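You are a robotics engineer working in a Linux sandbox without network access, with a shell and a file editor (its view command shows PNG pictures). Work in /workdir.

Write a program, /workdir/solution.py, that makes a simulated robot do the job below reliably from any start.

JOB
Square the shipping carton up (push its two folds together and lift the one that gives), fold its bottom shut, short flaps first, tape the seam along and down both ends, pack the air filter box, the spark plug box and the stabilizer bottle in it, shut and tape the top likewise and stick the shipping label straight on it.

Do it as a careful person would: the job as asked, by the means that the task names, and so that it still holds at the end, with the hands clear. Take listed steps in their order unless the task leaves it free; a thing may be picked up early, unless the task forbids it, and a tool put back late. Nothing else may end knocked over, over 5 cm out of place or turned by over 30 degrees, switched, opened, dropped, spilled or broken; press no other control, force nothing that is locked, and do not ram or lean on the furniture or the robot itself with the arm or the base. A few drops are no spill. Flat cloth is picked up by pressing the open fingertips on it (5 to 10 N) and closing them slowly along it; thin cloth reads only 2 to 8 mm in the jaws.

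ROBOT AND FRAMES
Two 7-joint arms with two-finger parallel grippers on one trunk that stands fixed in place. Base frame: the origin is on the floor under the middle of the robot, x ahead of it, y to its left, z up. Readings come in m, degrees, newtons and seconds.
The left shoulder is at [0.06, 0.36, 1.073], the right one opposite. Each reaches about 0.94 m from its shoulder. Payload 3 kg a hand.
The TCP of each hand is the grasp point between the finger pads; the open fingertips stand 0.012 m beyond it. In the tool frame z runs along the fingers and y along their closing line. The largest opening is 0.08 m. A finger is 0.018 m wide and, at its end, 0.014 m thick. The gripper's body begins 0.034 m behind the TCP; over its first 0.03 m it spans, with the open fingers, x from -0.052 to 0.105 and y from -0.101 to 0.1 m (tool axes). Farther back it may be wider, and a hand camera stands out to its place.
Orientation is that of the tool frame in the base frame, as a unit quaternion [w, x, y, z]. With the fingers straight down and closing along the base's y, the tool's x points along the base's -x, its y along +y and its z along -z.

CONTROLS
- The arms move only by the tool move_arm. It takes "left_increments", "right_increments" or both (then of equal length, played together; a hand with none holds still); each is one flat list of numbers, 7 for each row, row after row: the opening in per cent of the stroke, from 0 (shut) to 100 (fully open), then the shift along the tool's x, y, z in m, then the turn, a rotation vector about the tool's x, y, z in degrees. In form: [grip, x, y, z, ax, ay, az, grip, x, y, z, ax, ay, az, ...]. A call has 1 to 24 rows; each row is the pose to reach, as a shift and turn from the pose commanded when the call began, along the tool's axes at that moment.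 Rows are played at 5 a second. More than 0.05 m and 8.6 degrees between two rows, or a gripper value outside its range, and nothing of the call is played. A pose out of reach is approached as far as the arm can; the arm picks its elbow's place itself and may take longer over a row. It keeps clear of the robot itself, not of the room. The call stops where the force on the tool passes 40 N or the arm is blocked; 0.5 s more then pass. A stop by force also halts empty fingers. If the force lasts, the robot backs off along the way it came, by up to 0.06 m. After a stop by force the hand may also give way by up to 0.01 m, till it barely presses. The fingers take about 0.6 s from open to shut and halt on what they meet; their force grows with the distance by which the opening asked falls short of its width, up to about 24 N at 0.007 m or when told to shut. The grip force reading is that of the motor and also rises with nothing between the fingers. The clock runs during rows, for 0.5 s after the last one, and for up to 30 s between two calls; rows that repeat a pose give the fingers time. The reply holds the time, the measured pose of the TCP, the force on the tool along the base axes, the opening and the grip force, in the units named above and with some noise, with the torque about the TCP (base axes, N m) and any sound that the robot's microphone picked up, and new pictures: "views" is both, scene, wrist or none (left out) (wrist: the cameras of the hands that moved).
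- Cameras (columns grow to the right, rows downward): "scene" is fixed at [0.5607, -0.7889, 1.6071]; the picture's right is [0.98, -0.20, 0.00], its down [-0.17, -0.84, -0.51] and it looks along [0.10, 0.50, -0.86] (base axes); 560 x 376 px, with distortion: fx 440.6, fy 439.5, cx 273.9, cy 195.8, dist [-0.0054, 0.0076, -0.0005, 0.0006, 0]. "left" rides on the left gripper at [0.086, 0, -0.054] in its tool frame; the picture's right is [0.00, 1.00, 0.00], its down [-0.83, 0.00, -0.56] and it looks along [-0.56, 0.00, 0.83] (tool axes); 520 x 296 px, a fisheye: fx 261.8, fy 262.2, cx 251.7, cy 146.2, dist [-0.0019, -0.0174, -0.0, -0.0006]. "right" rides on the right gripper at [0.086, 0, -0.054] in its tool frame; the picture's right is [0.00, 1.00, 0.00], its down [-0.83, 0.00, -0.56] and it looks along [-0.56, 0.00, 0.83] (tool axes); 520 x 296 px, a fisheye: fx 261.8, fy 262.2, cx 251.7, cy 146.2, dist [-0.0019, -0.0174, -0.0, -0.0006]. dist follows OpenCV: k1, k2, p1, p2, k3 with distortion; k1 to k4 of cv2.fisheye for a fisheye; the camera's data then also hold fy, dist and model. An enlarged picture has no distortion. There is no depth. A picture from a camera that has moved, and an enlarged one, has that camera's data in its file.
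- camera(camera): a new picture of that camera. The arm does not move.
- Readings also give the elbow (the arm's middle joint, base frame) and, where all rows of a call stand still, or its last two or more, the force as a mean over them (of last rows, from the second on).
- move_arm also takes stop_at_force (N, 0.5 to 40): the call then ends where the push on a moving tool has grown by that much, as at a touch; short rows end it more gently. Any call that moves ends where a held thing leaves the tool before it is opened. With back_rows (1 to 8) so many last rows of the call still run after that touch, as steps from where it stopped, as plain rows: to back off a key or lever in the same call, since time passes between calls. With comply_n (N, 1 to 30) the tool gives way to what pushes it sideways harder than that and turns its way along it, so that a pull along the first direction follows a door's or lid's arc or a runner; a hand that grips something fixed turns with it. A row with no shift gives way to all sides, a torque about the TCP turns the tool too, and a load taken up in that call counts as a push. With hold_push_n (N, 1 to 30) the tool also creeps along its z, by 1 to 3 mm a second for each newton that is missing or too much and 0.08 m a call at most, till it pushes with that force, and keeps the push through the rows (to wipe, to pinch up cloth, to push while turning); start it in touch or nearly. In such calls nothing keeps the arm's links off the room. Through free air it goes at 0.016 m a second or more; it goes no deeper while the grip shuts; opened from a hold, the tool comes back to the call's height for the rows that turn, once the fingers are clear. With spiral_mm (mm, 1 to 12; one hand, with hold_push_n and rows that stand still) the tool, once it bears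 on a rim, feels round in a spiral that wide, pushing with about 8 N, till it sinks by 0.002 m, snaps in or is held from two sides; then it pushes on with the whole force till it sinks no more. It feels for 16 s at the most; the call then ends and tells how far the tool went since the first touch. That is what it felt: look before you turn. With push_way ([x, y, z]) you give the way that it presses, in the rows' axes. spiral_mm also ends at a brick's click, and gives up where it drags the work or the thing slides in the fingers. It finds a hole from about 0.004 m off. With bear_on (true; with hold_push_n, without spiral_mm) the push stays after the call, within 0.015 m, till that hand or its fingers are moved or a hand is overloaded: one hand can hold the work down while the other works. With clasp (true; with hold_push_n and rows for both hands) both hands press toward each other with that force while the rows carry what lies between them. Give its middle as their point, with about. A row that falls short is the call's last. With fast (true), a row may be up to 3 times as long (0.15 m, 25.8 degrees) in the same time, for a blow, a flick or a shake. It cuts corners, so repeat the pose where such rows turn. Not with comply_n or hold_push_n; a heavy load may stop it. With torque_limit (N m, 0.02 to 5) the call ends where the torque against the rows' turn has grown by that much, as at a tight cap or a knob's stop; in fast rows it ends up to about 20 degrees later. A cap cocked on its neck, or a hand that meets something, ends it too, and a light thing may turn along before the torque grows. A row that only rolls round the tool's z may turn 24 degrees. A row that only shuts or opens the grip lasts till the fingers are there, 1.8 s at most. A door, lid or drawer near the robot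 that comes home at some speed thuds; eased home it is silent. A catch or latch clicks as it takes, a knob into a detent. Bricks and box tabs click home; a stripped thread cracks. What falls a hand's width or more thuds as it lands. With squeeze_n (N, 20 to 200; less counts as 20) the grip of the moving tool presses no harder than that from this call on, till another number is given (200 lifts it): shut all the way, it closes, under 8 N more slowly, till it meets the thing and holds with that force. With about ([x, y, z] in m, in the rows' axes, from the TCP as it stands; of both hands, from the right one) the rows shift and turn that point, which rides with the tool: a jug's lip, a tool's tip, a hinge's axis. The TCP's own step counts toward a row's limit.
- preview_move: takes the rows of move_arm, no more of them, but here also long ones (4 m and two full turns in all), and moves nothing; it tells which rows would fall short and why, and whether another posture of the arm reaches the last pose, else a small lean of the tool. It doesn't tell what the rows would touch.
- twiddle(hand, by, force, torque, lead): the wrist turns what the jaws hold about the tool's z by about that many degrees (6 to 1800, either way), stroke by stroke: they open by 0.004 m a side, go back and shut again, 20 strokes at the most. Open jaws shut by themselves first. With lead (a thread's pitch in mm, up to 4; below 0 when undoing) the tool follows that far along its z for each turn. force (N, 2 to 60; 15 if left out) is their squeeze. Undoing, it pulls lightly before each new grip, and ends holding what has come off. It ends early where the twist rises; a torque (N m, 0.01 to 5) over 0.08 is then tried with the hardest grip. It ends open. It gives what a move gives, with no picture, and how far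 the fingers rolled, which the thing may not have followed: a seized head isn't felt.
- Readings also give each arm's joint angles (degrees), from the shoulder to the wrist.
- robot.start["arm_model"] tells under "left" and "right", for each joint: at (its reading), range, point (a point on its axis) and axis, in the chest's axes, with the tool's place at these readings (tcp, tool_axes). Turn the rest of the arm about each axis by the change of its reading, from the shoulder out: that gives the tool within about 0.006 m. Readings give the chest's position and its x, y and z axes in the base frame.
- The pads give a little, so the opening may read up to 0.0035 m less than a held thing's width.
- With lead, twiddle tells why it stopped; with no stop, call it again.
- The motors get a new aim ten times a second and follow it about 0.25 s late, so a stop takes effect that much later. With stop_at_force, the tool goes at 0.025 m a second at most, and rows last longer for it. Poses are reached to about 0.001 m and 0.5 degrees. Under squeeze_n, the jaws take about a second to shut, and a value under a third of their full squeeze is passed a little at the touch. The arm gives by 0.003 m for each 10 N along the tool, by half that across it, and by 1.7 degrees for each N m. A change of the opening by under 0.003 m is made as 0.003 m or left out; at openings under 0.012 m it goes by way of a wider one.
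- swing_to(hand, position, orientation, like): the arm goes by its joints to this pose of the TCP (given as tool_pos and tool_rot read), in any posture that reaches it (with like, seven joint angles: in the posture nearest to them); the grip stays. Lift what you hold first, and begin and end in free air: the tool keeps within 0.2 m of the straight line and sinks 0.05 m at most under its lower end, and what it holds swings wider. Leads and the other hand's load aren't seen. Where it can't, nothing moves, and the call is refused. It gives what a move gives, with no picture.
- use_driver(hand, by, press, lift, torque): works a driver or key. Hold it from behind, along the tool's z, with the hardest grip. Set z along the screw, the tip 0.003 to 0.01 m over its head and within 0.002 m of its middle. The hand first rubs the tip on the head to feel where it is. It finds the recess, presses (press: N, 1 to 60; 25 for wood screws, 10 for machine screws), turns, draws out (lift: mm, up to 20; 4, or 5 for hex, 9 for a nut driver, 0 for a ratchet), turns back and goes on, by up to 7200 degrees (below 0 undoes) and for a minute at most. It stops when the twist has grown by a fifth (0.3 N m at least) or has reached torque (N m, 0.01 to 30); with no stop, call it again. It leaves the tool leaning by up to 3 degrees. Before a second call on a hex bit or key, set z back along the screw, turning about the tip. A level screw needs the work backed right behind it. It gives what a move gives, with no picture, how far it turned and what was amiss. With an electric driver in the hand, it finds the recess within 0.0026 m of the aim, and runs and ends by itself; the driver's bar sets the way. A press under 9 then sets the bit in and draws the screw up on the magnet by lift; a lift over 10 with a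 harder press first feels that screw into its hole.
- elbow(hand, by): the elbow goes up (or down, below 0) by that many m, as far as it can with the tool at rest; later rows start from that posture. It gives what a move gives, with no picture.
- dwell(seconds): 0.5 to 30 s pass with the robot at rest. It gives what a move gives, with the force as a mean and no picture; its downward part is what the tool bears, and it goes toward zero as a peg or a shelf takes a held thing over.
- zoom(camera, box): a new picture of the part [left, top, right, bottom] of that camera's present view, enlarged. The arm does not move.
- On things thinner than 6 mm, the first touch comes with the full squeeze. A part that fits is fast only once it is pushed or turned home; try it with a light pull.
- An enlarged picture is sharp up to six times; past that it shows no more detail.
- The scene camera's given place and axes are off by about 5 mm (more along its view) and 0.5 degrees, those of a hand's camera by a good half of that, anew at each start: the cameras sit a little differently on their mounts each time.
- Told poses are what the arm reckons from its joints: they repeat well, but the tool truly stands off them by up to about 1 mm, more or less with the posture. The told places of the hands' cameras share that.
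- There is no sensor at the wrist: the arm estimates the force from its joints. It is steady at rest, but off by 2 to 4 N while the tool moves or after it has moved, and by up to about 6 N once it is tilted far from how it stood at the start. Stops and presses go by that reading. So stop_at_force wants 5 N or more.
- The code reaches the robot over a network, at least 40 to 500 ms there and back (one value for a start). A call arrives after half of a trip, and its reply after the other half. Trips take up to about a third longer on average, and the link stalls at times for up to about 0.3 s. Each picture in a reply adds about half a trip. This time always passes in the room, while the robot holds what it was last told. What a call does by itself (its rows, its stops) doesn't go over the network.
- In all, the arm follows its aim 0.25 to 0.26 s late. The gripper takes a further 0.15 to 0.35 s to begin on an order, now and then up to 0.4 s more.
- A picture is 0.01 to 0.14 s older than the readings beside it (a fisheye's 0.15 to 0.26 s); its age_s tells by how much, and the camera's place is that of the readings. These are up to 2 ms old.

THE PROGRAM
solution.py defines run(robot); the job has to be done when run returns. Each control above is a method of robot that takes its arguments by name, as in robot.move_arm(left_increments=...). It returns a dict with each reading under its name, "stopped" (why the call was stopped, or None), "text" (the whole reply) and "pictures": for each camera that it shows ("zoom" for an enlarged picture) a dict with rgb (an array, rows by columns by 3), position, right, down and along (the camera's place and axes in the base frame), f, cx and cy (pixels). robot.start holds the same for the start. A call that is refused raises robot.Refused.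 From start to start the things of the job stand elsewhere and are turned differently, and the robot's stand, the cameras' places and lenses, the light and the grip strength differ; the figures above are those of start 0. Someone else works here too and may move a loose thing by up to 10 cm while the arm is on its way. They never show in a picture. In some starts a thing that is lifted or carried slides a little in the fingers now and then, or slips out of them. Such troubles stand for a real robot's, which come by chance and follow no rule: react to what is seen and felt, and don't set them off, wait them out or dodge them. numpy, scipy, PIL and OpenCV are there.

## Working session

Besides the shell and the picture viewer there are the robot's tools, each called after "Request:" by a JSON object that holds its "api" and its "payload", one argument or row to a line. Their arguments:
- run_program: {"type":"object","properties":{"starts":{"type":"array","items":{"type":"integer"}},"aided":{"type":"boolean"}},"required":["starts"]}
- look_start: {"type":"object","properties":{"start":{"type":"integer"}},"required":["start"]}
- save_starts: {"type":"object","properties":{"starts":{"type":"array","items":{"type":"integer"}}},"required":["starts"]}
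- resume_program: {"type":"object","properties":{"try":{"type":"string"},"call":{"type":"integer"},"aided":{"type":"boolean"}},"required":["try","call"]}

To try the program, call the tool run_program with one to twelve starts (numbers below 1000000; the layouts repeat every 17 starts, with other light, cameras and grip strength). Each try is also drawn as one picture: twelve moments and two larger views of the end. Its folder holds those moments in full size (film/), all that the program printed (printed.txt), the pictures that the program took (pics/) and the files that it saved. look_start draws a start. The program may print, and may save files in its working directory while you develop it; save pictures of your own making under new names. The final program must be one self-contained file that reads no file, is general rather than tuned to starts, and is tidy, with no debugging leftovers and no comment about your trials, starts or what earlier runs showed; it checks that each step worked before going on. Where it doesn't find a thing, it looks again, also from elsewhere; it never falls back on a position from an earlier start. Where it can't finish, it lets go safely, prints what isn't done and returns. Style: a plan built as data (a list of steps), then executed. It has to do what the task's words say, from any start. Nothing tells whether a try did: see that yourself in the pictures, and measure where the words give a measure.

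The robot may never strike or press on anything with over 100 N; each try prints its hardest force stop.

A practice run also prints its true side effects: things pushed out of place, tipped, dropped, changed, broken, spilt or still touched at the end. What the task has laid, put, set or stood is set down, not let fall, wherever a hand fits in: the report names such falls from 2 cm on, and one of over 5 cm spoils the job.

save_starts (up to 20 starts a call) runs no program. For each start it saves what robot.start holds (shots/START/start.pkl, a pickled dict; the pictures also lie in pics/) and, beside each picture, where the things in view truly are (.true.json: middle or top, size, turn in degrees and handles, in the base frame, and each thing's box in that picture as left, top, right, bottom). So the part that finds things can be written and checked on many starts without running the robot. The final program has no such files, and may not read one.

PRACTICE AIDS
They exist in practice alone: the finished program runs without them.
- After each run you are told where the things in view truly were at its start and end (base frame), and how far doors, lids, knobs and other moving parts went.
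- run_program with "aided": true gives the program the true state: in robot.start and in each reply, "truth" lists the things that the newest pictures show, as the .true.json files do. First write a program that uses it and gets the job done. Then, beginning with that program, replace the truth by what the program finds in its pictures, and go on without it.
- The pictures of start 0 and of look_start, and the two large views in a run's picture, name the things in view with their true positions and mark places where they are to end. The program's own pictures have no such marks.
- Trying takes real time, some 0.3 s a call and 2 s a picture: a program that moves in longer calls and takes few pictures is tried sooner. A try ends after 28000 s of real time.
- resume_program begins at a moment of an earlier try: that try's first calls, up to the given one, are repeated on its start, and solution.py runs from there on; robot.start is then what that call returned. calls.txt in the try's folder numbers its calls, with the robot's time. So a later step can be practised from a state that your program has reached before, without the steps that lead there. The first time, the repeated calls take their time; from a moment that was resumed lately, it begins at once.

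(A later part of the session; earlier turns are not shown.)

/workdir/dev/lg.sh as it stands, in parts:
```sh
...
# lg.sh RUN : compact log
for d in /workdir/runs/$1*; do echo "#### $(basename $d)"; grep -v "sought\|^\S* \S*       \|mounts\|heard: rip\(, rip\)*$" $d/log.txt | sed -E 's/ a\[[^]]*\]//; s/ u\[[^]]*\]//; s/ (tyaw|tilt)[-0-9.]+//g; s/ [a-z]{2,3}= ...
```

Request:
{"api": "run_program", "payload": {
  "starts": [0,9,11,15,24,29,33,21],
  "aided": true
}}

```text
start 0: the program ran to its end; ended at 900 s after 362 calls; force stops 0; side effects: none; picture: runs/088_start0/film.png
truly, at the start (base frame, m): shipping carton middle [0.63, -0.319, 0.742], turned -74.0 degrees; air filter box middle [0.607, -0.07, 0.756], turned -45.0 degrees; shipping carton inside top [0.587, -0.332, 0.818], turned -74.0 degrees; spark plug box middle [0.814, -0.211, 0.753], turned -126.0 degrees; stabilizer bottle middle [0.684, 0.096, 0.779], turned -14.0 degrees; shipping label middle [0.725, -0.084, 0.815], turned -94.0 degrees; shipping carton back bottom flap middle [0.586, -0.488, 0.751], turned to 0.0 degrees (shut 90.0, open 0.0); shipping carton front bottom flap middle [0.544, -0.344, 0.742], turned to 0.0 degrees (shut 90.0, open 0.0); shipping carton left bottom flap middle [0.538, -0.309, 0.748], turned to 0.0 degrees (shut 90.0, open 0.0); label feeder middle [0.751, -0.086, 0.777], turned -94.0 degrees; shipping carton back wall middle [0.671, -0.463, 0.751], turned to 178.0 degrees (shut 90.0, open 0.0); shipping carton left wall middle [0.62, -0.286, 0.748], turned to 2.0 degrees (shut 90.0, open 0.0); shipping carton back top flap middle [0.757, -0.439, 0.751], turned to 0.0 degrees (shut 90.0, open 0.0); shipping carton front top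 flap middle [0.715, -0.295, 0.742], turned to 0.0 degrees (shut 90.0, open 0.0); shipping carton left top flap middle [0.702, -0.262, 0.748], turned to 0.0 degrees (shut 90.0, open 0.0)
truly, at the end (base frame, m): shipping carton middle [0.646, -0.201, 0.792], turned 10.0 degrees; air filter box middle [0.623, -0.293, 0.763], turned -80.0 degrees; spark plug box middle [0.712, -0.277, 0.76], turned 99.0 degrees; stabilizer bottle middle [0.673, -0.278, 0.783], turned -91.0 degrees; shipping label middle [0.725, -0.084, 0.815], turned -94.0 degrees; shipping carton front top flap middle [0.644, -0.19, 0.879], turned to -17.5 degrees (shut 90.0, open 0.0); shipping carton back top flap middle [0.675, -0.365, 0.879], turned to -18.7 degrees (shut 90.0, open 0.0); shipping carton left top flap middle [0.523, -0.301, 0.866], turned to -45.1 degrees (shut 90.0, open 0.0); shipping carton left wall middle [0.549, -0.296, 0.792], turned to 89.8 degrees (shut 90.0, open 0.0); shipping carton back wall middle [0.673, -0.353, 0.792], turned to 90.2 degrees (shut 90.0, open 0.0); label feeder middle [0.751, -0.086, 0.777], turned -94.0 degrees; shipping carton right top flap middle [0.796, -0.253, 0.866], turned to -45.2 degrees (shut 90.0, open 0.0); shipping carton left bottom flap middle [0.587, -0.29, 0.746], turned to 89.8 degrees (shut 90.0, open 0.0); shipping carton front bottom flap middle [0.653, -0.239, 0.742], turned to 90.1 degrees (shut 90.0, open 0.0); shipping carton right wall middle [0.77, -0.258, 0.792], turned to 89.8 degrees (shut 90.0, open 0.0); red tape gun middle [0.755, -0.691, 0.769], turned 14.0 degrees
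truly, parts that move: shipping carton back bottom flap turns from 90 (shut) to 0 (open) degrees: 0 at the start, -1.1 to 90.3 on the way, 90.2 at the end; shipping carton front bottom flap turns from 90 (shut) to 0 (open) degrees: 0 at the start, -1.8 to 90.3 on the way, 90.1 at the end; shipping carton left bottom flap turns from 90 (shut) to 0 (open) degrees: 0 at the start, 0 to 139.7 on the way, 89.8 at the end; shipping carton back wall turns from 90 (shut) to 0 (open) degrees: 178 at the start, 45.2 to 178 on the way, 90.2 at the end; shipping carton left wall turns from 90 (shut) to 0 (open) degrees: 2 at the start, 2 to 134.8 on the way, 89.8 at the end; shipping carton back top flap turns from 90 (shut) to 0 (open) degrees: 0 at the start, -87.5 to 1.1 on the way, -18.7 at the end; shipping carton front top flap turns from 90 (shut) to 0 (open) degrees: 0 at the start, -86.5 to 1 on the way, -17.5 at the end; shipping carton left top flap turns from 90 (shut) to 0 (open) degrees: 0 at the start, -84.2 to 0 on the way, -45.1 at the end
Trouble with 'clear a place to work': the right arm stopped short (stopped in row 5 (right hand): the held thing left the tool; the commanded pose is now the measured one)
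Trouble with 'pack the stabilizer bottle': the right arm stopped short (stopped in row 5 (right hand): the held thing left the tool; the commanded pose is now the measured one)
Trouble with 'raise the long top flaps': could not raise the long top flaps
Trouble with 'raise the long top flaps': there is no room for the left hand at [ 0.58 -0.32  0.82]
Trouble with 'raise the long top flaps': there is no room for the left hand at [ 0.58 -0.32  0.82]
Trouble with 'raise the long top flaps': there is no room for the left hand at [ 0.58 -0.32  0.82]
Trouble with 'raise the long top flaps': there is no room for the left hand at [ 0.58 -0.32  0.82]
Not done: raise the long top flaps; turn the carton to fold the short top flaps; fold the short top flaps in; turn the carton to fold the long top flaps; fold the long top flaps over them; tape the top seam; lay the label on the top; press the label down; put the tape gun back; take the hands away

start 9: the program ran to its end; ended at 1276 s after 512 calls; force stops 1, the hardest at 40 N; side effects: none; picture: runs/088_start9/film.png
truly, at the start (base frame, m): shipping carton middle [0.694, -0.316, 0.742], turned -73.0 degrees; air filter box middle [0.688, -0.075, 0.756], turned 94.0 degrees; shipping carton inside top [0.652, -0.33, 0.818], turned -73.0 degrees; spark plug box middle [0.92, -0.175, 0.753], turned -134.0 degrees; stabilizer bottle middle [0.676, 0.045, 0.779], turned -7.0 degrees; shipping label middle [0.79, 0.017, 0.815], turned -82.0 degrees; shipping carton left bottom flap middle [0.603, -0.308, 0.748], turned to 0.0 degrees (shut 90.0, open 0.0); shipping carton front bottom flap middle [0.609, -0.343, 0.742], turned to 0.0 degrees (shut 90.0, open 0.0); shipping carton left wall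 middle [0.684, -0.283, 0.748], turned to 2.0 degrees (shut 90.0, open 0.0); shipping carton back bottom flap middle [0.654, -0.486, 0.751], turned to 0.0 degrees (shut 90.0, open 0.0); shipping carton right bottom flap middle [0.668, -0.518, 0.744], turned to -0.0 degrees (shut 90.0, open 0.0); shipping carton back wall middle [0.739, -0.459, 0.751], turned to 178.0 degrees (shut 90.0, open 0.0); shipping carton left top flap middle [0.765, -0.258, 0.748], turned to 0.0 degrees (shut 90.0, open 0.0); shipping carton right wall middle [0.749, -0.493, 0.744], turned to 2.0 degrees (shut 90.0, open 0.0); shipping carton front top flap middle [0.779, -0.29, 0.742], turned to 0.0 degrees (shut 90.0, open 0.0); shipping carton back top flap middle [0.824, -0.433, 0.751], turned to 0.0 degrees (shut 90.0, open 0.0)
truly, at the end (base frame, m): shipping carton middle [0.638, -0.14, 0.792], turned 11.0 degrees; shipping label middle [0.644, -0.179, 0.845], turned -79.0 degrees
truly, parts that move: shipping carton left bottom flap turns from 90 (shut) to 0 (open) degrees: 0 at the start, 0 to 140.4 on the way, 89.7 at the end; shipping carton front bottom flap turns from 90 (shut) to 0 (open) degrees: 0 at the start, -0.9 to 90.3 on the way, 90 at the end; shipping carton left wall turns from 90 (shut) to 0 (open) degrees: 2 at the start, 2 to 134.7 on the way, 89.2 at the end; shipping carton back bottom flap turns from 90 (shut) to 0 (open) degrees: 0 at the start, 0 to 90.3 on the way, 90 at the end; shipping carton right bottom flap turns from 90 (shut) to 0 (open) degrees: -0 at the start, -0 to 144.1 on the way, 89.7 at the end; shipping carton back wall turns from 90 (shut) to 0 (open) degrees: 178 at the start, 45.3 to 178 on the way, 90.8 at the end; shipping carton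 left top flap turns from 90 (shut) to 0 (open) degrees: 0 at the start, -83.3 to 141.1 on the way, 90 at the end; shipping carton right wall turns from 90 (shut) to 0 (open) degrees: 2 at the start, 2 to 134.7 on the way, 89.2 at the end
Trouble with 'pack the air filter box': the air filter box is not between the jaws
Trouble with 'lay the label on the top': the left arm stopped short (stopped in row 4 (left hand): the force on the tool passed its limit at 40 N (the readings are from after the stop); the commanded pose is now the measured one)
Done.

start 11: the program ran to its end; ended at 1181 s after 485 calls; force stops 0; side effects: none; picture: runs/088_start11/film.png
truly, at the start (base frame, m): shipping carton middle [0.765, -0.272, 0.742], turned -90.0 degrees; air filter box middle [0.619, -0.006, 0.756], turned -98.0 degrees; shipping carton inside top [0.72, -0.272, 0.818], turned -90.0 degrees; spark plug box middle [0.728, 0.009, 0.753], turned 105.0 degrees; stabilizer bottle middle [0.73, 0.1, 0.779], turned -145.0 degrees; shipping label middle [0.852, 0.109, 0.815], turned -62.0 degrees; shipping carton left bottom flap middle [0.679, -0.237, 0.748], turned to 0.0 degrees (shut 90.0, open 0.0); shipping carton front bottom flap middle [0.676, -0.272, 0.742], turned to 0.0 degrees (shut 90.0, open 0.0); shipping carton back bottom flap middle [0.676, -0.422, 0.751], turned to 0.0 degrees (shut 90.0, open 0.0); label feeder middle [0.875, 0.121, 0.777], turned -62.0 degrees; shipping carton left wall middle [0.764, -0.237, 0.748], turned to 2.0 degrees (shut 90.0, open 0.0); shipping carton back wall middle [0.765, -0.422, 0.751], turned to 178.0 degrees (shut 90.0, open 0.0)
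truly, at the end (base frame, m): shipping carton middle [0.71, -0.104, 0.792], turned -6.0 degrees; shipping label middle [0.707, -0.145, 0.845], turned -96.0 degrees
truly, parts that move: shipping carton left bottom flap turns from 90 (shut) to 0 (open) degrees: 0 at the start, 0 to 141.7 on the way, 89.7 at the end; shipping carton front bottom flap turns from 90 (shut) to 0 (open) degrees: 0 at the start, -0.3 to 90.2 on the way, 90 at the end; shipping carton back bottom flap turns from 90 (shut) to 0 (open) degrees: 0 at the start, 0 to 90.3 on the way, 90 at the end; shipping carton left wall turns from 90 (shut) to 0 (open) degrees: 2 at the start, 2 to 135 on the way, 89.8 at the end; shipping carton back wall turns from 90 (shut) to 0 (open) degrees: 178 at the start, 45 to 178 on the way, 90.2 at the end; shipping carton left top flap turns from 90 (shut) to 0 (open) degrees: 0 at the start, -83.9 to 142.3 on the way, 90 at the end; shipping carton front top flap turns from 90 (shut) to 0 (open) degrees: 0 at the start, -86.7 to 90.3 on the way, 90.3 at the end; shipping carton back top flap turns from 90 (shut) to 0 (open) degrees: 0 at the start, -87.1 to 90.3 on the way, 90.2 at the end
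Done.

start 15: the program ran to its end; ended at 1093 s after 443 calls; force stops 0; side effects: none; picture: runs/088_start15/film.png
truly, at the start (base frame, m): shipping carton middle [0.678, -0.276, 0.742], turned -83.0 degrees; air filter box middle [0.661, -0.083, 0.756], turned 178.0 degrees; shipping carton inside top [0.633, -0.281, 0.818], turned -83.0 degrees; spark plug box middle [0.756, 0.088, 0.753], turned 1.0 degrees; stabilizer bottle middle [0.617, -0.005, 0.779], turned 87.0 degrees; shipping label middle [0.792, -0.081, 0.815], turned -84.0 degrees; shipping carton back bottom flap middle [0.608, -0.436, 0.751], turned to 0.0 degrees (shut 90.0, open 0.0); shipping carton right bottom flap middle [0.616, -0.47, 0.744], turned to -0.0 degrees (shut 90.0, open 0.0); shipping carton front bottom flap middle [0.59, -0.287, 0.742], turned to 0.0 degrees (shut 90.0, open 0.0); shipping carton left bottom flap middle [0.589, -0.251, 0.748], turned to 0.0 degrees (shut 90.0, open 0.0); shipping carton back wall middle [0.696, -0.425, 0.751], turned to 178.0 degrees (shut 90.0, open 0.0); shipping carton right wall middle [0.7, -0.46, 0.744], turned to 2.0 degrees (shut 90.0, open 0.0); shipping carton left wall middle [0.673, -0.241, 0.748], turned to 2.0 degrees (shut 90.0, open 0.0); shipping carton back top flap middle [0.784, -0.414, 0.751], turned to 0.0 degrees (shut 90.0, open 0.0); label feeder middle [0.817, -0.078, 0.777], turned -84.0 degrees
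truly, at the end (base frame, m): shipping carton middle [0.642, -0.234, 0.792], turned 0.0 degrees; shipping label middle [0.642, -0.279, 0.845], turned -91.0 degrees; shipping carton left top flap middle [0.568, -0.311, 0.839], turned to 90.0 degrees (shut 90.0, open 0.0); shipping carton back top flap middle [0.642, -0.35, 0.843], turned to 90.2 degrees (shut 90.0, open 0.0); pawl block middle [0.69, 0.465, 0.748], turned -90.0 degrees; shipping carton back wall middle [0.642, -0.388, 0.792], turned to 90.2 degrees (shut 90.0, open 0.0); shipping carton left wall middle [0.53, -0.311, 0.792], turned to 89.8 degrees (shut 90.0, open 0.0)
truly, parts that move: shipping carton back bottom flap turns from 90 (shut) to 0 (open) degrees: 0 at the start, -1.1 to 90.3 on the way, 90 at the end; shipping carton right bottom flap turns from 90 (shut) to 0 (open) degrees: -0 at the start, -0 to 142.6 on the way, 89.7 at the end; shipping carton front bottom flap turns from 90 (shut) to 0 (open) degrees: 0 at the start, -1.9 to 90.3 on the way, 90 at the end; shipping carton left bottom flap turns from 90 (shut) to 0 (open) degrees: 0 at the start, 0 to 139.2 on the way, 89.7 at the end; shipping carton back wall turns from 90 (shut) to 0 (open) degrees: 178 at the start, 45 to 178 on the way, 90.2 at the end; shipping carton right wall turns from 90 (shut) to 0 (open) degrees: 2 at the start, 2 to 135 on the way, 89.8 at the end; shipping carton left wall turns from 90 (shut) to 0 (open) degrees: 2 at the start, 2 to 135 on the way, 89.8 at the end; shipping carton back top flap turns from 90 (shut) to 0 (open) degrees: 0 at the start, -88.7 to 90.3 on the way, 90.2 at the end
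Done.

start 24: the program ran to its end; ended at 1266 s after 484 calls; force stops 0; side effects: none; picture: runs/088_start24/film.png
truly, at the start (base frame, m): shipping carton middle [0.756, -0.314, 0.742], turned -94.0 degrees; air filter box middle [0.677, -0.052, 0.756], turned -168.0 degrees; shipping carton inside top [0.711, -0.31, 0.818], turned -94.0 degrees; spark plug box middle [0.717, -0.132, 0.753], turned -174.0 degrees; stabilizer bottle middle [0.655, 0.087, 0.779], turned 89.0 degrees; shipping label middle [0.876, -0.012, 0.815], turned -94.0 degrees; shipping carton back bottom flap middle [0.656, -0.457, 0.751], turned to 0.0 degrees (shut 90.0, open 0.0); shipping carton front bottom flap middle [0.667, -0.307, 0.742], turned to 0.0 degrees (shut 90.0, open 0.0); shipping carton left bottom flap middle [0.674, -0.272, 0.748], turned to 0.0 degrees (shut 90.0, open 0.0); shipping carton right bottom flap middle [0.658, -0.492, 0.744], turned to -0.0 degrees (shut 90.0, open 0.0); shipping carton back wall middle [0.745, -0.463, 0.751], turned to 178.0 degrees (shut 90.0, open 0.0); shipping carton left wall middle [0.758, -0.279, 0.748], turned to 2.0 degrees (shut 90.0, open 0.0); shipping carton right wall middle [0.742, -0.498, 0.744], turned to 2.0 degrees (shut 90.0, open 0.0); shipping carton back top flap middle [0.833, -0.47, 0.751], turned to 0.0 degrees (shut 90.0, open 0.0); shipping carton left top flap middle [0.843, -0.285, 0.748], turned to 0.0 degrees (shut 90.0, open 0.0)
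truly, at the end (base frame, m): shipping carton middle [0.656, -0.175, 0.792], turned 4.0 degrees; shipping label middle [0.66, -0.216, 0.845], turned -85.0 degrees; pawl block middle [0.69, 0.465, 0.748], turned -90.0 degrees; red tape gun middle [0.718, -0.648, 0.769], turned 7.0 degrees
truly, parts that move: shipping carton back bottom flap turns from 90 (shut) to 0 (open) degrees: 0 at the start, 0 to 90.3 on the way, 90 at the end; shipping carton front bottom flap turns from 90 (shut) to 0 (open) degrees: 0 at the start, -0.6 to 90.3 on the way, 90 at the end; shipping carton left bottom flap turns from 90 (shut) to 0 (open) degrees: 0 at the start, 0 to 141.8 on the way, 89.7 at the end; shipping carton right bottom flap turns from 90 (shut) to 0 (open) degrees: -0 at the start, -0 to 143.4 on the way, 89.7 at the end; shipping carton back wall turns from 90 (shut) to 0 (open) degrees: 178 at the start, 45 to 178 on the way, 91.1 at the end; shipping carton left wall turns from 90 (shut) to 0 (open) degrees: 2 at the start, 2 to 135 on the way, 88.9 at the end; shipping carton right wall turns from 90 (shut) to 0 (open) degrees: 2 at the start, 2 to 135 on the way, 88.9 at the end; shipping carton back top flap turns from 90 (shut) to 0 (open) degrees: 0 at the start, -88 to 90.3 on the way, 90.2 at the end
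Trouble with 'clear a place to work': the right arm stopped short (stopped in row 4 (right hand): the held thing left the tool; the commanded pose is now the measured one)
Trouble with 'clear a place to work': the left arm stopped short (stopped in row 10 (left hand): the held thing left the tool; the commanded pose is now the measured one)
Done.

start 29: the program ran to its end; ended at 1350 s after 485 calls; force stops 0; side effects: none; picture: runs/088_start29/film.png
truly, at the start (base frame, m): shipping carton middle [0.656, -0.22, 0.742], turned -93.0 degrees; air filter box middle [0.631, 0.018, 0.756], turned 40.0 degrees; shipping carton inside top [0.611, -0.218, 0.818], turned -93.0 degrees; spark plug box middle [0.736, 0.009, 0.753], turned 86.0 degrees; stabilizer bottle middle [0.81, 0.176, 0.779], turned -146.0 degrees; shipping label middle [0.83, 0.041, 0.815], turned -90.0 degrees; shipping carton back bottom flap middle [0.56, -0.365, 0.751], turned to 0.0 degrees (shut 90.0, open 0.0); shipping carton back wall middle [0.648, -0.37, 0.751], turned to 178.0 degrees (shut 90.0, open 0.0); shipping carton front bottom flap middle [0.567, -0.216, 0.742], turned to 0.0 degrees (shut 90.0, open 0.0); shipping carton right bottom flap middle [0.562, -0.401, 0.744], turned to -0.0 degrees (shut 90.0, open 0.0); shipping carton left bottom flap middle [0.573, -0.181, 0.748], turned to 0.0 degrees (shut 90.0, open 0.0); shipping carton right wall middle [0.646, -0.405, 0.744], turned to 2.0 degrees (shut 90.0, open 0.0); shipping carton left wall middle [0.658, -0.185, 0.748], turned to 2.0 degrees (shut 90.0, open 0.0); shipping carton back top flap middle [0.737, -0.374, 0.751], turned to 0.0 degrees (shut 90.0, open 0.0); shipping carton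 right top flap middle [0.731, -0.409, 0.744], turned to -0.0 degrees (shut 90.0, open 0.0); shipping carton front top flap middle [0.744, -0.225, 0.742], turned to 0.0 degrees (shut 90.0, open 0.0)
truly, at the end (base frame, m): shipping carton middle [0.667, -0.144, 0.792], turned 1.0 degrees; shipping label middle [0.668, -0.186, 0.845], turned -89.0 degrees; pawl block middle [0.69, 0.515, 0.748], turned -90.0 degrees
truly, parts that move: shipping carton back bottom flap turns from 90 (shut) to 0 (open) degrees: 0 at the start, 0 to 90.3 on the way, 90 at the end; shipping carton back wall turns from 90 (shut) to 0 (open) degrees: 178 at the start, 45.3 to 178 on the way, 90.8 at the end; shipping carton front bottom flap turns from 90 (shut) to 0 (open) degrees: 0 at the start, -1 to 90.3 on the way, 90 at the end; shipping carton right bottom flap turns from 90 (shut) to 0 (open) degrees: -0 at the start, -0 to 144.2 on the way, 89.7 at the end; shipping carton left bottom flap turns from 90 (shut) to 0 (open) degrees: 0 at the start, 0 to 141.2 on the way, 89.7 at the end; shipping carton right wall turns from 90 (shut) to 0 (open) degrees: 2 at the start, 2 to 134.7 on the way, 89.2 at the end; shipping carton left wall turns from 90 (shut) to 0 (open) degrees: 2 at the start, 2 to 134.7 on the way, 89.2 at the end; shipping carton back top flap turns from 90 (shut) to 0 (open) degrees: 0 at the start, -88.4 to 90.3 on the way, 90.2 at the end
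Trouble with 'tape the bottom seam': the right arm stopped short (stopped in row 4 (right hand): the held thing left the tool; the commanded pose is now the measured one)
Done.

start 33: the program ran to its end; ended at 1115 s after 476 calls; force stops 0; side effects: pk label is still touched; picture: runs/088_start33/film.png
truly, at the start (base frame, m): shipping carton middle [0.71, -0.23, 0.742], turned -90.0 degrees; air filter box middle [0.631, 0.077, 0.756], turned -9.0 degrees; shipping carton inside top [0.665, -0.23, 0.818], turned -90.0 degrees; spark plug box middle [0.626, -0.032, 0.753], turned -31.0 degrees; stabilizer bottle middle [0.76, 0.157, 0.779], turned -172.0 degrees; shipping label middle [0.85, 0.025, 0.815], turned -90.0 degrees; shipping carton back bottom flap middle [0.621, -0.38, 0.751], turned to 0.0 degrees (shut 90.0, open 0.0); shipping carton right bottom flap middle [0.625, -0.415, 0.744], turned to -0.0 degrees (shut 90.0, open 0.0); shipping carton front bottom flap middle [0.621, -0.23, 0.742], turned to 0.0 degrees (shut 90.0, open 0.0); shipping carton back wall middle [0.71, -0.38, 0.751], turned to 178.0 degrees (shut 90.0, open 0.0); shipping carton left bottom flap middle [0.625, -0.195, 0.748], turned to 0.0 degrees (shut 90.0, open 0.0); shipping carton right wall middle [0.71, -0.415, 0.744], turned to 2.0 degrees (shut 90.0, open 0.0); shipping carton left wall middle [0.71, -0.195, 0.748], turned to 2.0 degrees (shut 90.0, open 0.0); shipping carton back top flap middle [0.799, -0.38, 0.751], turned to 0.0 degrees (shut 90.0, open 0.0); shipping carton right top flap middle [0.795, -0.415, 0.744], turned to -0.0 degrees (shut 90.0, open 0.0); label feeder middle [0.876, 0.025, 0.777], turned -90.0 degrees
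truly, at the end (base frame, m): shipping carton middle [0.672, -0.14, 0.792], turned -1.0 degrees; shipping label middle [0.517, 0.141, 1.066], turned -90.0 degrees; red tape gun middle [0.738, -0.649, 0.769], turned 10.0 degrees; shipping carton back wall middle [0.67, -0.294, 0.792], turned to 90.2 degrees (shut 90.0, open 0.0); shipping carton back top flap middle [0.671, -0.256, 0.843], turned to 90.3 degrees (shut 90.0, open 0.0)
truly, parts that move: shipping carton back bottom flap turns from 90 (shut) to 0 (open) degrees: 0 at the start, 0 to 90.3 on the way, 90 at the end; shipping carton right bottom flap turns from 90 (shut) to 0 (open) degrees: -0 at the start, -0 to 143.2 on the way, 89.7 at the end; shipping carton front bottom flap turns from 90 (shut) to 0 (open) degrees: 0 at the start, -0.3 to 90.3 on the way, 90 at the end; shipping carton back wall turns from 90 (shut) to 0 (open) degrees: 178 at the start, 45.1 to 178 on the way, 90.2 at the end; shipping carton left bottom flap turns from 90 (shut) to 0 (open) degrees: 0 at the start, 0 to 139.8 on the way, 89.7 at the end; shipping carton right wall turns from 90 (shut) to 0 (open) degrees: 2 at the start, 2 to 134.9 on the way, 89.8 at the end; shipping carton left wall turns from 90 (shut) to 0 (open) degrees: 2 at the start, 2 to 134.9 on the way, 89.8 at the end; shipping carton back top flap turns from 90 (shut) to 0 (open) degrees: 0 at the start, -87.1 to 90.3 on the way, 90.3 at the end
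Trouble with 'pack the stabilizer bottle': the stabilizer bottle is not between the jaws
Trouble with 'tape the top seam': the right arm stopped short (stopped in row 6 (right hand): the held thing left the tool; the commanded pose is now the measured one)
Trouble with 'lay the label on the top': the left arm cannot change its posture
Trouble with 'lay the label on the top': the left arm cannot change its posture
Trouble with 'lay the label on the top': the left arm cannot change its posture
Trouble with 'lay the label on the top': the left arm cannot change its posture
Trouble with 'lay the label on the top': the left arm cannot change its posture
Not done: lay the label on the top; press the label down; put the tape gun back; take the hands away

start 21: the program ran to its end; ended at 1179 s after 478 calls; force stops 0; side effects: none; picture: runs/088_start21/film.png
truly, at the start (base frame, m): shipping carton middle [0.713, -0.357, 0.742], turned -77.0 degrees; air filter box middle [0.696, -0.135, 0.756], turned 172.0 degrees; shipping carton inside top [0.669, -0.367, 0.818], turned -77.0 degrees; spark plug box middle [0.712, 0.063, 0.753], turned 16.0 degrees; stabilizer bottle middle [0.631, -0.031, 0.779], turned -91.0 degrees; shipping label middle [0.829, -0.072, 0.815], turned -114.0 degrees; shipping carton left bottom flap middle [0.622, -0.342, 0.748], turned to 0.0 degrees (shut 90.0, open 0.0); shipping carton front bottom flap middle [0.626, -0.377, 0.742], turned to 0.0 degrees (shut 90.0, open 0.0); label feeder middle [0.852, -0.083, 0.777], turned -114.0 degrees; shipping carton back bottom flap middle [0.66, -0.523, 0.751], turned to 0.0 degrees (shut 90.0, open 0.0); shipping carton left wall middle [0.705, -0.323, 0.748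], turned to 2.0 degrees (shut 90.0, open 0.0); shipping carton right bottom flap middle [0.671, -0.556, 0.744], turned to -0.0 degrees (shut 90.0, open 0.0); shipping carton back wall middle [0.746, -0.503, 0.751], turned to 178.0 degrees (shut 90.0, open 0.0); shipping carton left top flap middle [0.787, -0.303, 0.748], turned to 0.0 degrees (shut 90.0, open 0.0); shipping carton right wall middle [0.754, -0.537, 0.744], turned to 2.0 degrees (shut 90.0, open 0.0); shipping carton front top flap middle [0.799, -0.337, 0.742], turned to 0.0 degrees (shut 90.0, open 0.0)
truly, at the end (base frame, m): shipping carton middle [0.653, -0.175, 0.792], turned 5.0 degrees; shipping label middle [0.658, -0.216, 0.845], turned -86.0 degrees; pawl block middle [0.69, 0.415, 0.748], turned -90.0 degrees
truly, parts that move: shipping carton left bottom flap turns from 90 (shut) to 0 (open) degrees: 0 at the start, 0 to 139.8 on the way, 89.7 at the end; shipping carton front bottom flap turns from 90 (shut) to 0 (open) degrees: 0 at the start, -2.1 to 90.3 on the way, 90 at the end; shipping carton back bottom flap turns from 90 (shut) to 0 (open) degrees: 0 at the start, -1.5 to 90.3 on the way, 90 at the end; shipping carton left wall turns from 90 (shut) to 0 (open) degrees: 2 at the start, 2 to 135 on the way, 89.8 at the end; shipping carton right bottom flap turns from 90 (shut) to 0 (open) degrees: -0 at the start, -0 to 142.1 on the way, 89.7 at the end; shipping carton back wall turns from 90 (shut) to 0 (open) degrees: 178 at the start, 45 to 178 on the way, 90.2 at the end; shipping carton left top flap turns from 90 (shut) to 0 (open) degrees: 0 at the start, -83 to 140.9 on the way, 90 at the end; shipping carton right wall turns from 90 (shut) to 0 (open) degrees: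 2 at the start, 2 to 135 on the way, 89.8 at the end
Trouble with 'lay the flat carton straight': could not lay the flat carton straight
Done.
```

```bash
cd /workdir && cp -r src bak/src_0900 && sed -E 's/ a\[[^]]*\]//; s/ u\[[^]]*\]//; s/ tyaw.*//; s/ +/ /g' runs/088_start0/log.txt | sed -n '/== 16/,$p' | cut -c1-170 | head -30; awk '$1>=318 && $1<=338' runs/088_start0/trace.txt | grep -v " came " | cut -c1-190
```

```text
[287 742s] == 16 pack the stabilizer bottle cpu92
[287 742s] take right stabilizer bottle
[289 747s] confirm True 1.06 moved[-0.7 -1.4 0. ] stabilizer bottle c[0.6839 0.0955 0.7795] yaw-14 ERR[-0.1 -0.5 0.5]
[293 755s] STOP stopped in row 5 (right hand): the held thing left the tool; the commanded pose is now the measured one [array([1., 0., 1.]), array([-2., 1., 0.])]
[293 755s] TROUBLE the right arm stopped short (stopped in row 5 (right hand): the held thing left the tool; the commanded pose is now the measured one)
[293 755s] recover
[301 772s] sought stabilizer bottle c[0.6823 0.0935 0.7795] yaw-14 ERR[-0.7 0.5 0.5]
[305 779s] look [0.65] 0.65 1 c[ 0.6594 -0.2766 0.7922] yaw9.9 skew90 fl[-46. -44. -48. -46.] ERR[-0.3 1.3 0.2] max2.0
[305 779s] take right stabilizer bottle
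[308 790s] confirm True 1.03 moved[ 0.2 -1.3 0. ] stabilizer bottle c[0.6825 0.0922 0.7795] yaw-14 ERR[-0.5 -0.8 0.5]
[312 798s] taken gap 25.0 18.9
[318 811s] sought PACKED stabilizer bottle c[ 0.6725 -0.2784 0.7861] yaw4 ERR[-0.5 0.6 3.1]
[318 811s] == 17 raise the long top flaps cpu95
[330 841s] look [0.61] 0.61 1 c[ 0.6586 -0.275 0.7922] yaw9.7 skew90 fl[-45. -44. -20. 103.] ERR[-0.7 2. 0.2] max2.7
[330 841s] TROUBLE could not raise the long top flaps
[330 841s] recover
[334 846s] look [0.62] 0.62 1 c[ 0.6586 -0.2755 0.7922] yaw9.8 skew90 fl[-45. -45. -20. 103.] ERR[-0.7 1.5 0.2] max2.2
[335 850s] TROUBLE there is no room for the left hand at [ 0.58 -0.32 0.82]
[335 850s] recover
[341 859s] look [0.63] 0.63 1 c[ 0.6588 -0.2753 0.7922] yaw9.8 skew91 fl[-45. -45. -20. 103.] ERR[-0.5 1.6 0.2] max2.3
[342 864s] TROUBLE there is no room for the left hand at [ 0.58 -0.32 0.82]
[342 864s] recover
[348 873s] look [0.61] 0.61 1 c[ 0.6588 -0.2751 0.7922] yaw9.7 skew91 fl[-45. -44. -20. 103.] ERR[-0.5 2. 0.2] max2.5
[349 877s] TROUBLE there is no room for the left hand at [ 0.58 -0.32 0.82]
[349 877s] recover
[355 886s] look [0.62] 0.62 1 c[ 0.659 -0.2754 0.7922] yaw9.7 skew90 fl[-45. -45. -20. 103.] ERR[-0.4 1.6 0.2] max2.2
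[356 891s] TROUBLE there is no room for the left hand at [ 0.58 -0.32 0.82]
[356 891s] recover
[362 900s] look [0.62] 0.62 1 c[ 0.6585 -0.2754 0.7922] yaw9.8 skew90 fl[-45. -45. -20. 103.] ERR[-0.8 1.6 0.2] max2.3
319 816.3 move | l [0.4196 0.4198 1.08  ] F[2 1 1] g80.0/0 q[  5 -34 -13 149  -8  64  -2] | r [ 0.7524 -0.4178  0.9142] F[2 2 0] g39.0/0 q[-36  54  31  71  19  80 -29]
320 821.0 move | l [ 0.5508 -0.1417  0.9145] F[-2 -2  1] g40.0/0 q[ 53  33  -2 101 128   4 -58] | r [ 0.7527 -0.4176  0.9143] F[1 2 1] g39.0/0 q[-36  54  31  71  19  80 -29]
321 822.3 move | l [ 0.5715 -0.169   0.8846] F[-2  0  2] g40.0/0 q[ 52  41  -2  92 125   3 -54] | r [ 0.7474 -0.3848  0.8841] F[ 0  3 -1] g39.0/0 q[-34  54  31  76  20  74 -30]
322 824.5 move | l [ 0.5714 -0.1693  0.8851] F[-2 -1  3] g3.5/24 q[ 53  41  -2  92 127   4 -55] | r [ 0.7474 -0.3849  0.8839] F[ 0  2 -1] g3.5/24 q[-34  54  31  76  20  74 -30]
323 829.8 move | l [ 0.5789 -0.2105  0.905 ] F[-2  2  0] g3.5/24 q[ 84  57 -48  79  30  48  48] | r [ 0.7402 -0.3426  0.9049] F[ 2  0 -2] g3.5/25 q[-14  35  17  96 -10  52  -3]
324 831.2 move | l [ 0.577  -0.1988  0.9034] F[1 0 0] g3.5/24 q[ 85  51 -44  91  37  32  42] | r [ 0.7424 -0.3542  0.9025] F[-1  2 -3] g3.5/24 q[-20  38  22  93   0  55 -12]
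325 833.1 move | l [ 0.5766 -0.199   0.9033] F[0 0 1] g40.5/0 q[ 85  51 -44  91  37  32  42] | r [ 0.7419 -0.3549  0.9034] F[0 3 0] g40.5/0 q[-21  38  22  93   0  55 -12]
326 834.5 move | l [ 0.5581 -0.1922  0.9492] F[0 1 0] g40.5/0 q[ 90  45 -49  96  35  34  43] | r [ 0.7439 -0.3662  0.9525] F[0 1 0] g40.5/0 q[-22  34  22  90   1  60 -13]
327 838.0 move | l [ 0.5342 -0.0603  1.0914] F[0 0 0] g80.0/0 q[ 83  11 -45 108  15  54 -28] | r [ 0.7439 -0.3659  0.9522] F[0 0 0] g40.5/0 q[-22  34  22  90   1  60 -13]
328 841.1 move | l [ 0.5343 -0.0603  1.0912] F[0 0 0] g80.0/0 q[ 83  11 -45 108  15  54 -28] | r [ 0.5338 -0.4924  1.0919] F[ 1  1 -1] g80.0/0 q[-41 -12  20 129  18  62 -90]
331 844.2 move | l [ 0.5335 -0.0587  1.0912] F[0 0 1] g80.0/0 q[ 83  11 -45 108  15  53 -28] | r [ 0.5341 -0.4923  1.0919] F[ 1  1 -1] g80.0/0 q[-41 -12  20 129  18  62 -90]
332 845.8 move | l [ 0.5335 -0.0587  1.0912] F[0 0 1] g80.0/0 q[ 83  11 -45 108  15  53 -28] | r [ 0.5344 -0.4914  1.0908] F[ 0  1 -1] g80.0/0 q[-41 -12  20 129  18  61 -89]
335 850.4 move | l [ 0.5339 -0.0582  1.0904] F[0 0 0] g80.0/0 q[ 83  11 -45 108  15  53 -28] | r [ 0.745  -0.3757  0.9412] F[-1  2  0] g40.0/0 q[-24  37  23  88   6  63 -17]
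336 852.2 move | l [ 0.534  -0.0582  1.0904] F[0 0 0] g80.0/0 q[ 83  11 -45 108  15  53 -28] | r [ 0.7451 -0.3754  0.9412] F[-1  0 -2] g60.0/0 q[-24  37  23  88   6  63 -17]
337 854.5 move | l [ 0.534  -0.0581  1.0904] F[0 0 0] g80.0/0 q[ 83  11 -45 108  15  53 -28] | r [ 0.7477 -0.3887  1.0196] F[0 0 0] g60.0/0 q[-25  33  23  82   7  72 -17]
338 856.2 move | l [ 0.5335 -0.0593  1.0906] F[0 0 0] g80.0/0 q[ 83  11 -45 109  15  53 -28] | r [ 0.7478 -0.3888  1.0194] F[0 0 0] g60.0/0 q[-25  33  23  82   7  72 -17]
```

```bash
cd /workdir && for s in 9 33; do sed -E 's/ a\[[^]]*\]//; s/ u\[[^]]*\]//; s/ tyaw.*//; s/ +/ /g' runs/088_start$s/log.txt | sed -n '/== 23/,$p' | cut -c1-170 | head -9; n=$(grep "== 23" runs/088_start$s/log.txt | sed -E 's/\[ *([0-9]+).*/\1/'); awk -v n=$n '$1>n+3 && $1<n+14' runs/088_start$s/trace.txt | grep -v " came " | cut -c1-100; done
```

```text
[467 1154s] == 23 lay the label on the top cpu94
[471 1160s] sought label feeder c[0.789 0.0164 0.815 ] yaw7 ERR[-1. -0.6 0. ]
[475 1174s] STOP stopped in row 4 (left hand): the force on the tool passed its limit at 40 N (the readings are from after the stop); the commanded pose is now the measur
[475 1174s] TROUBLE the left arm stopped short (stopped in row 4 (left hand): the force on the tool passed its limit at 40 N (the readings are from after the stop); the c
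[475 1174s] recover
[484 1193s] look [0.66] 0.66 1 c[ 0.6916 -0.2277 0.7922] yaw-0.3 skew91 fl[90. 90. 90. 90.] ERR[-0.6 0.5 0.2] max1.1
[488 1199s] sought label feeder c[0.7914 0.0157 0.815 ] yaw8 ERR[-0.6 -0.3 0. ]
[502 1240s] look [0.24] 0.69 3 c[ 0.6526 -0.2151 0.7922] yaw10.7 skew90 fl[90. 90. 90. 90.] ERR[-0.4 0.4 0.2] max1.1
[502 1240s] == 24 press the label down cpu99
472 1164.9 move | l [0.6759 0.0098 0.9211] F[-1  4  2] g32.0/0 q[  7  34  27 104 -65  35 -60] | r [ 
473 1169.5 move | l [0.6909 0.0039 0.8245] F[-1  6  3] g32.0/0 q[  24   44   12  100 -113   41 -135]
474 1172.3 move | l [0.7399 0.01   0.8236] F[-1  6  2] g32.0/0 q[  22   50   10   90 -111   38 -140]
475 1173.6 move | l [0.7403 0.0095 0.8347] F[0 5 3] g0.3/22 q[  22   48   10   91 -111   38 -141] | 
476 1175.6 move | l [0.7403 0.0094 0.8339] F[-2  6  2] g20.4/0 q[  22   49   10   90 -111   38 -141]
477 1178.0 move | l [0.7067 0.0054 0.8953] F[0 6 2] g20.4/0 q[  23   38   11  100 -107   38 -143] | 
478 1179.5 move | l [0.7067 0.0052 0.8953] F[0 6 1] g20.4/0 q[  23   38   11  100 -107   38 -143] | 
479 1181.9 move | l [0.7067 0.0052 0.8953] F[0 6 2] g20.4/0 q[  23   38   11  100 -107   38 -143] | 
480 1185.8 move | l [ 0.6325 -0.003   1.0004] F[0 4 0] g80.0/0 q[  9  20  26 113 -47  30 -85] | r [ 
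[453 1086s] == 23 lay the label on the top cpu88
[457 1092s] sought label feeder c[0.85 0.0252 0.815 ] yaw-0 ERR[-0. 0.2 0. ]
[462 1108s] TROUBLE swing_to was refused: it found no way there; nothing moved
[462 1108s] TROUBLE swing_to was refused: it found no way there; nothing moved
[462 1108s] TROUBLE the left arm cannot change its posture
[462 1108s] recover
[463 1110s] TROUBLE swing_to was refused: it found no way there; nothing moved
[463 1110s] TROUBLE swing_to was refused: it found no way there; nothing moved
[463 1110s] TROUBLE the left arm cannot change its posture
458 1096.5 move | l [0.7514 0.0252 0.8239] F[ 0 -2  0] g32.0/0 q[ 67  70 -44  96  31 -16 120] | r [ 
459 1099.3 move | l [0.8013 0.0251 0.8239] F[-1 -3  0] g32.0/0 q[ 61  77 -43  80  46 -10 104] | r [ 
460 1101.0 move | l [0.8034 0.0252 0.8319] F[ 2 -2  2] g0.3/33 q[ 61  77 -43  79  53  -9  98] | r [ 
461 1106.0 move | l [0.701  0.0256 0.9234] F[ 0 -2  0] g0.3/33 q[ 74  53 -42 108  55 -17  89] | r [ 
462 1108.0 move | l [0.6564 0.049  1.1004] F[ 0 -3  1] g0.3/33 q[105  44 -77 121  55   2  87] | r [ 
463 1109.7 move | l [0.6128 0.0719 1.0999] F[ 1 -2  1] g0.3/33 q[115  40 -82 130  56  -2  84] | r [ 
464 1111.3 move | l [0.5679 0.0951 1.0998] F[-1 -3 -1] g0.3/33 q[127  38 -90 140  59  -5  82] | r [ 
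465 1113.0 move | l [0.5233 0.1173 1.1005] F[-1 -3 -1] g0.3/33 q[140  39 -99 148  62  -6  80] | r [ 
466 1114.6 move | l [0.4796 0.1416 1.1006] F[-1 -3  0] g0.3/33 q[ 153   43 -108  156   65   -4   79]
```

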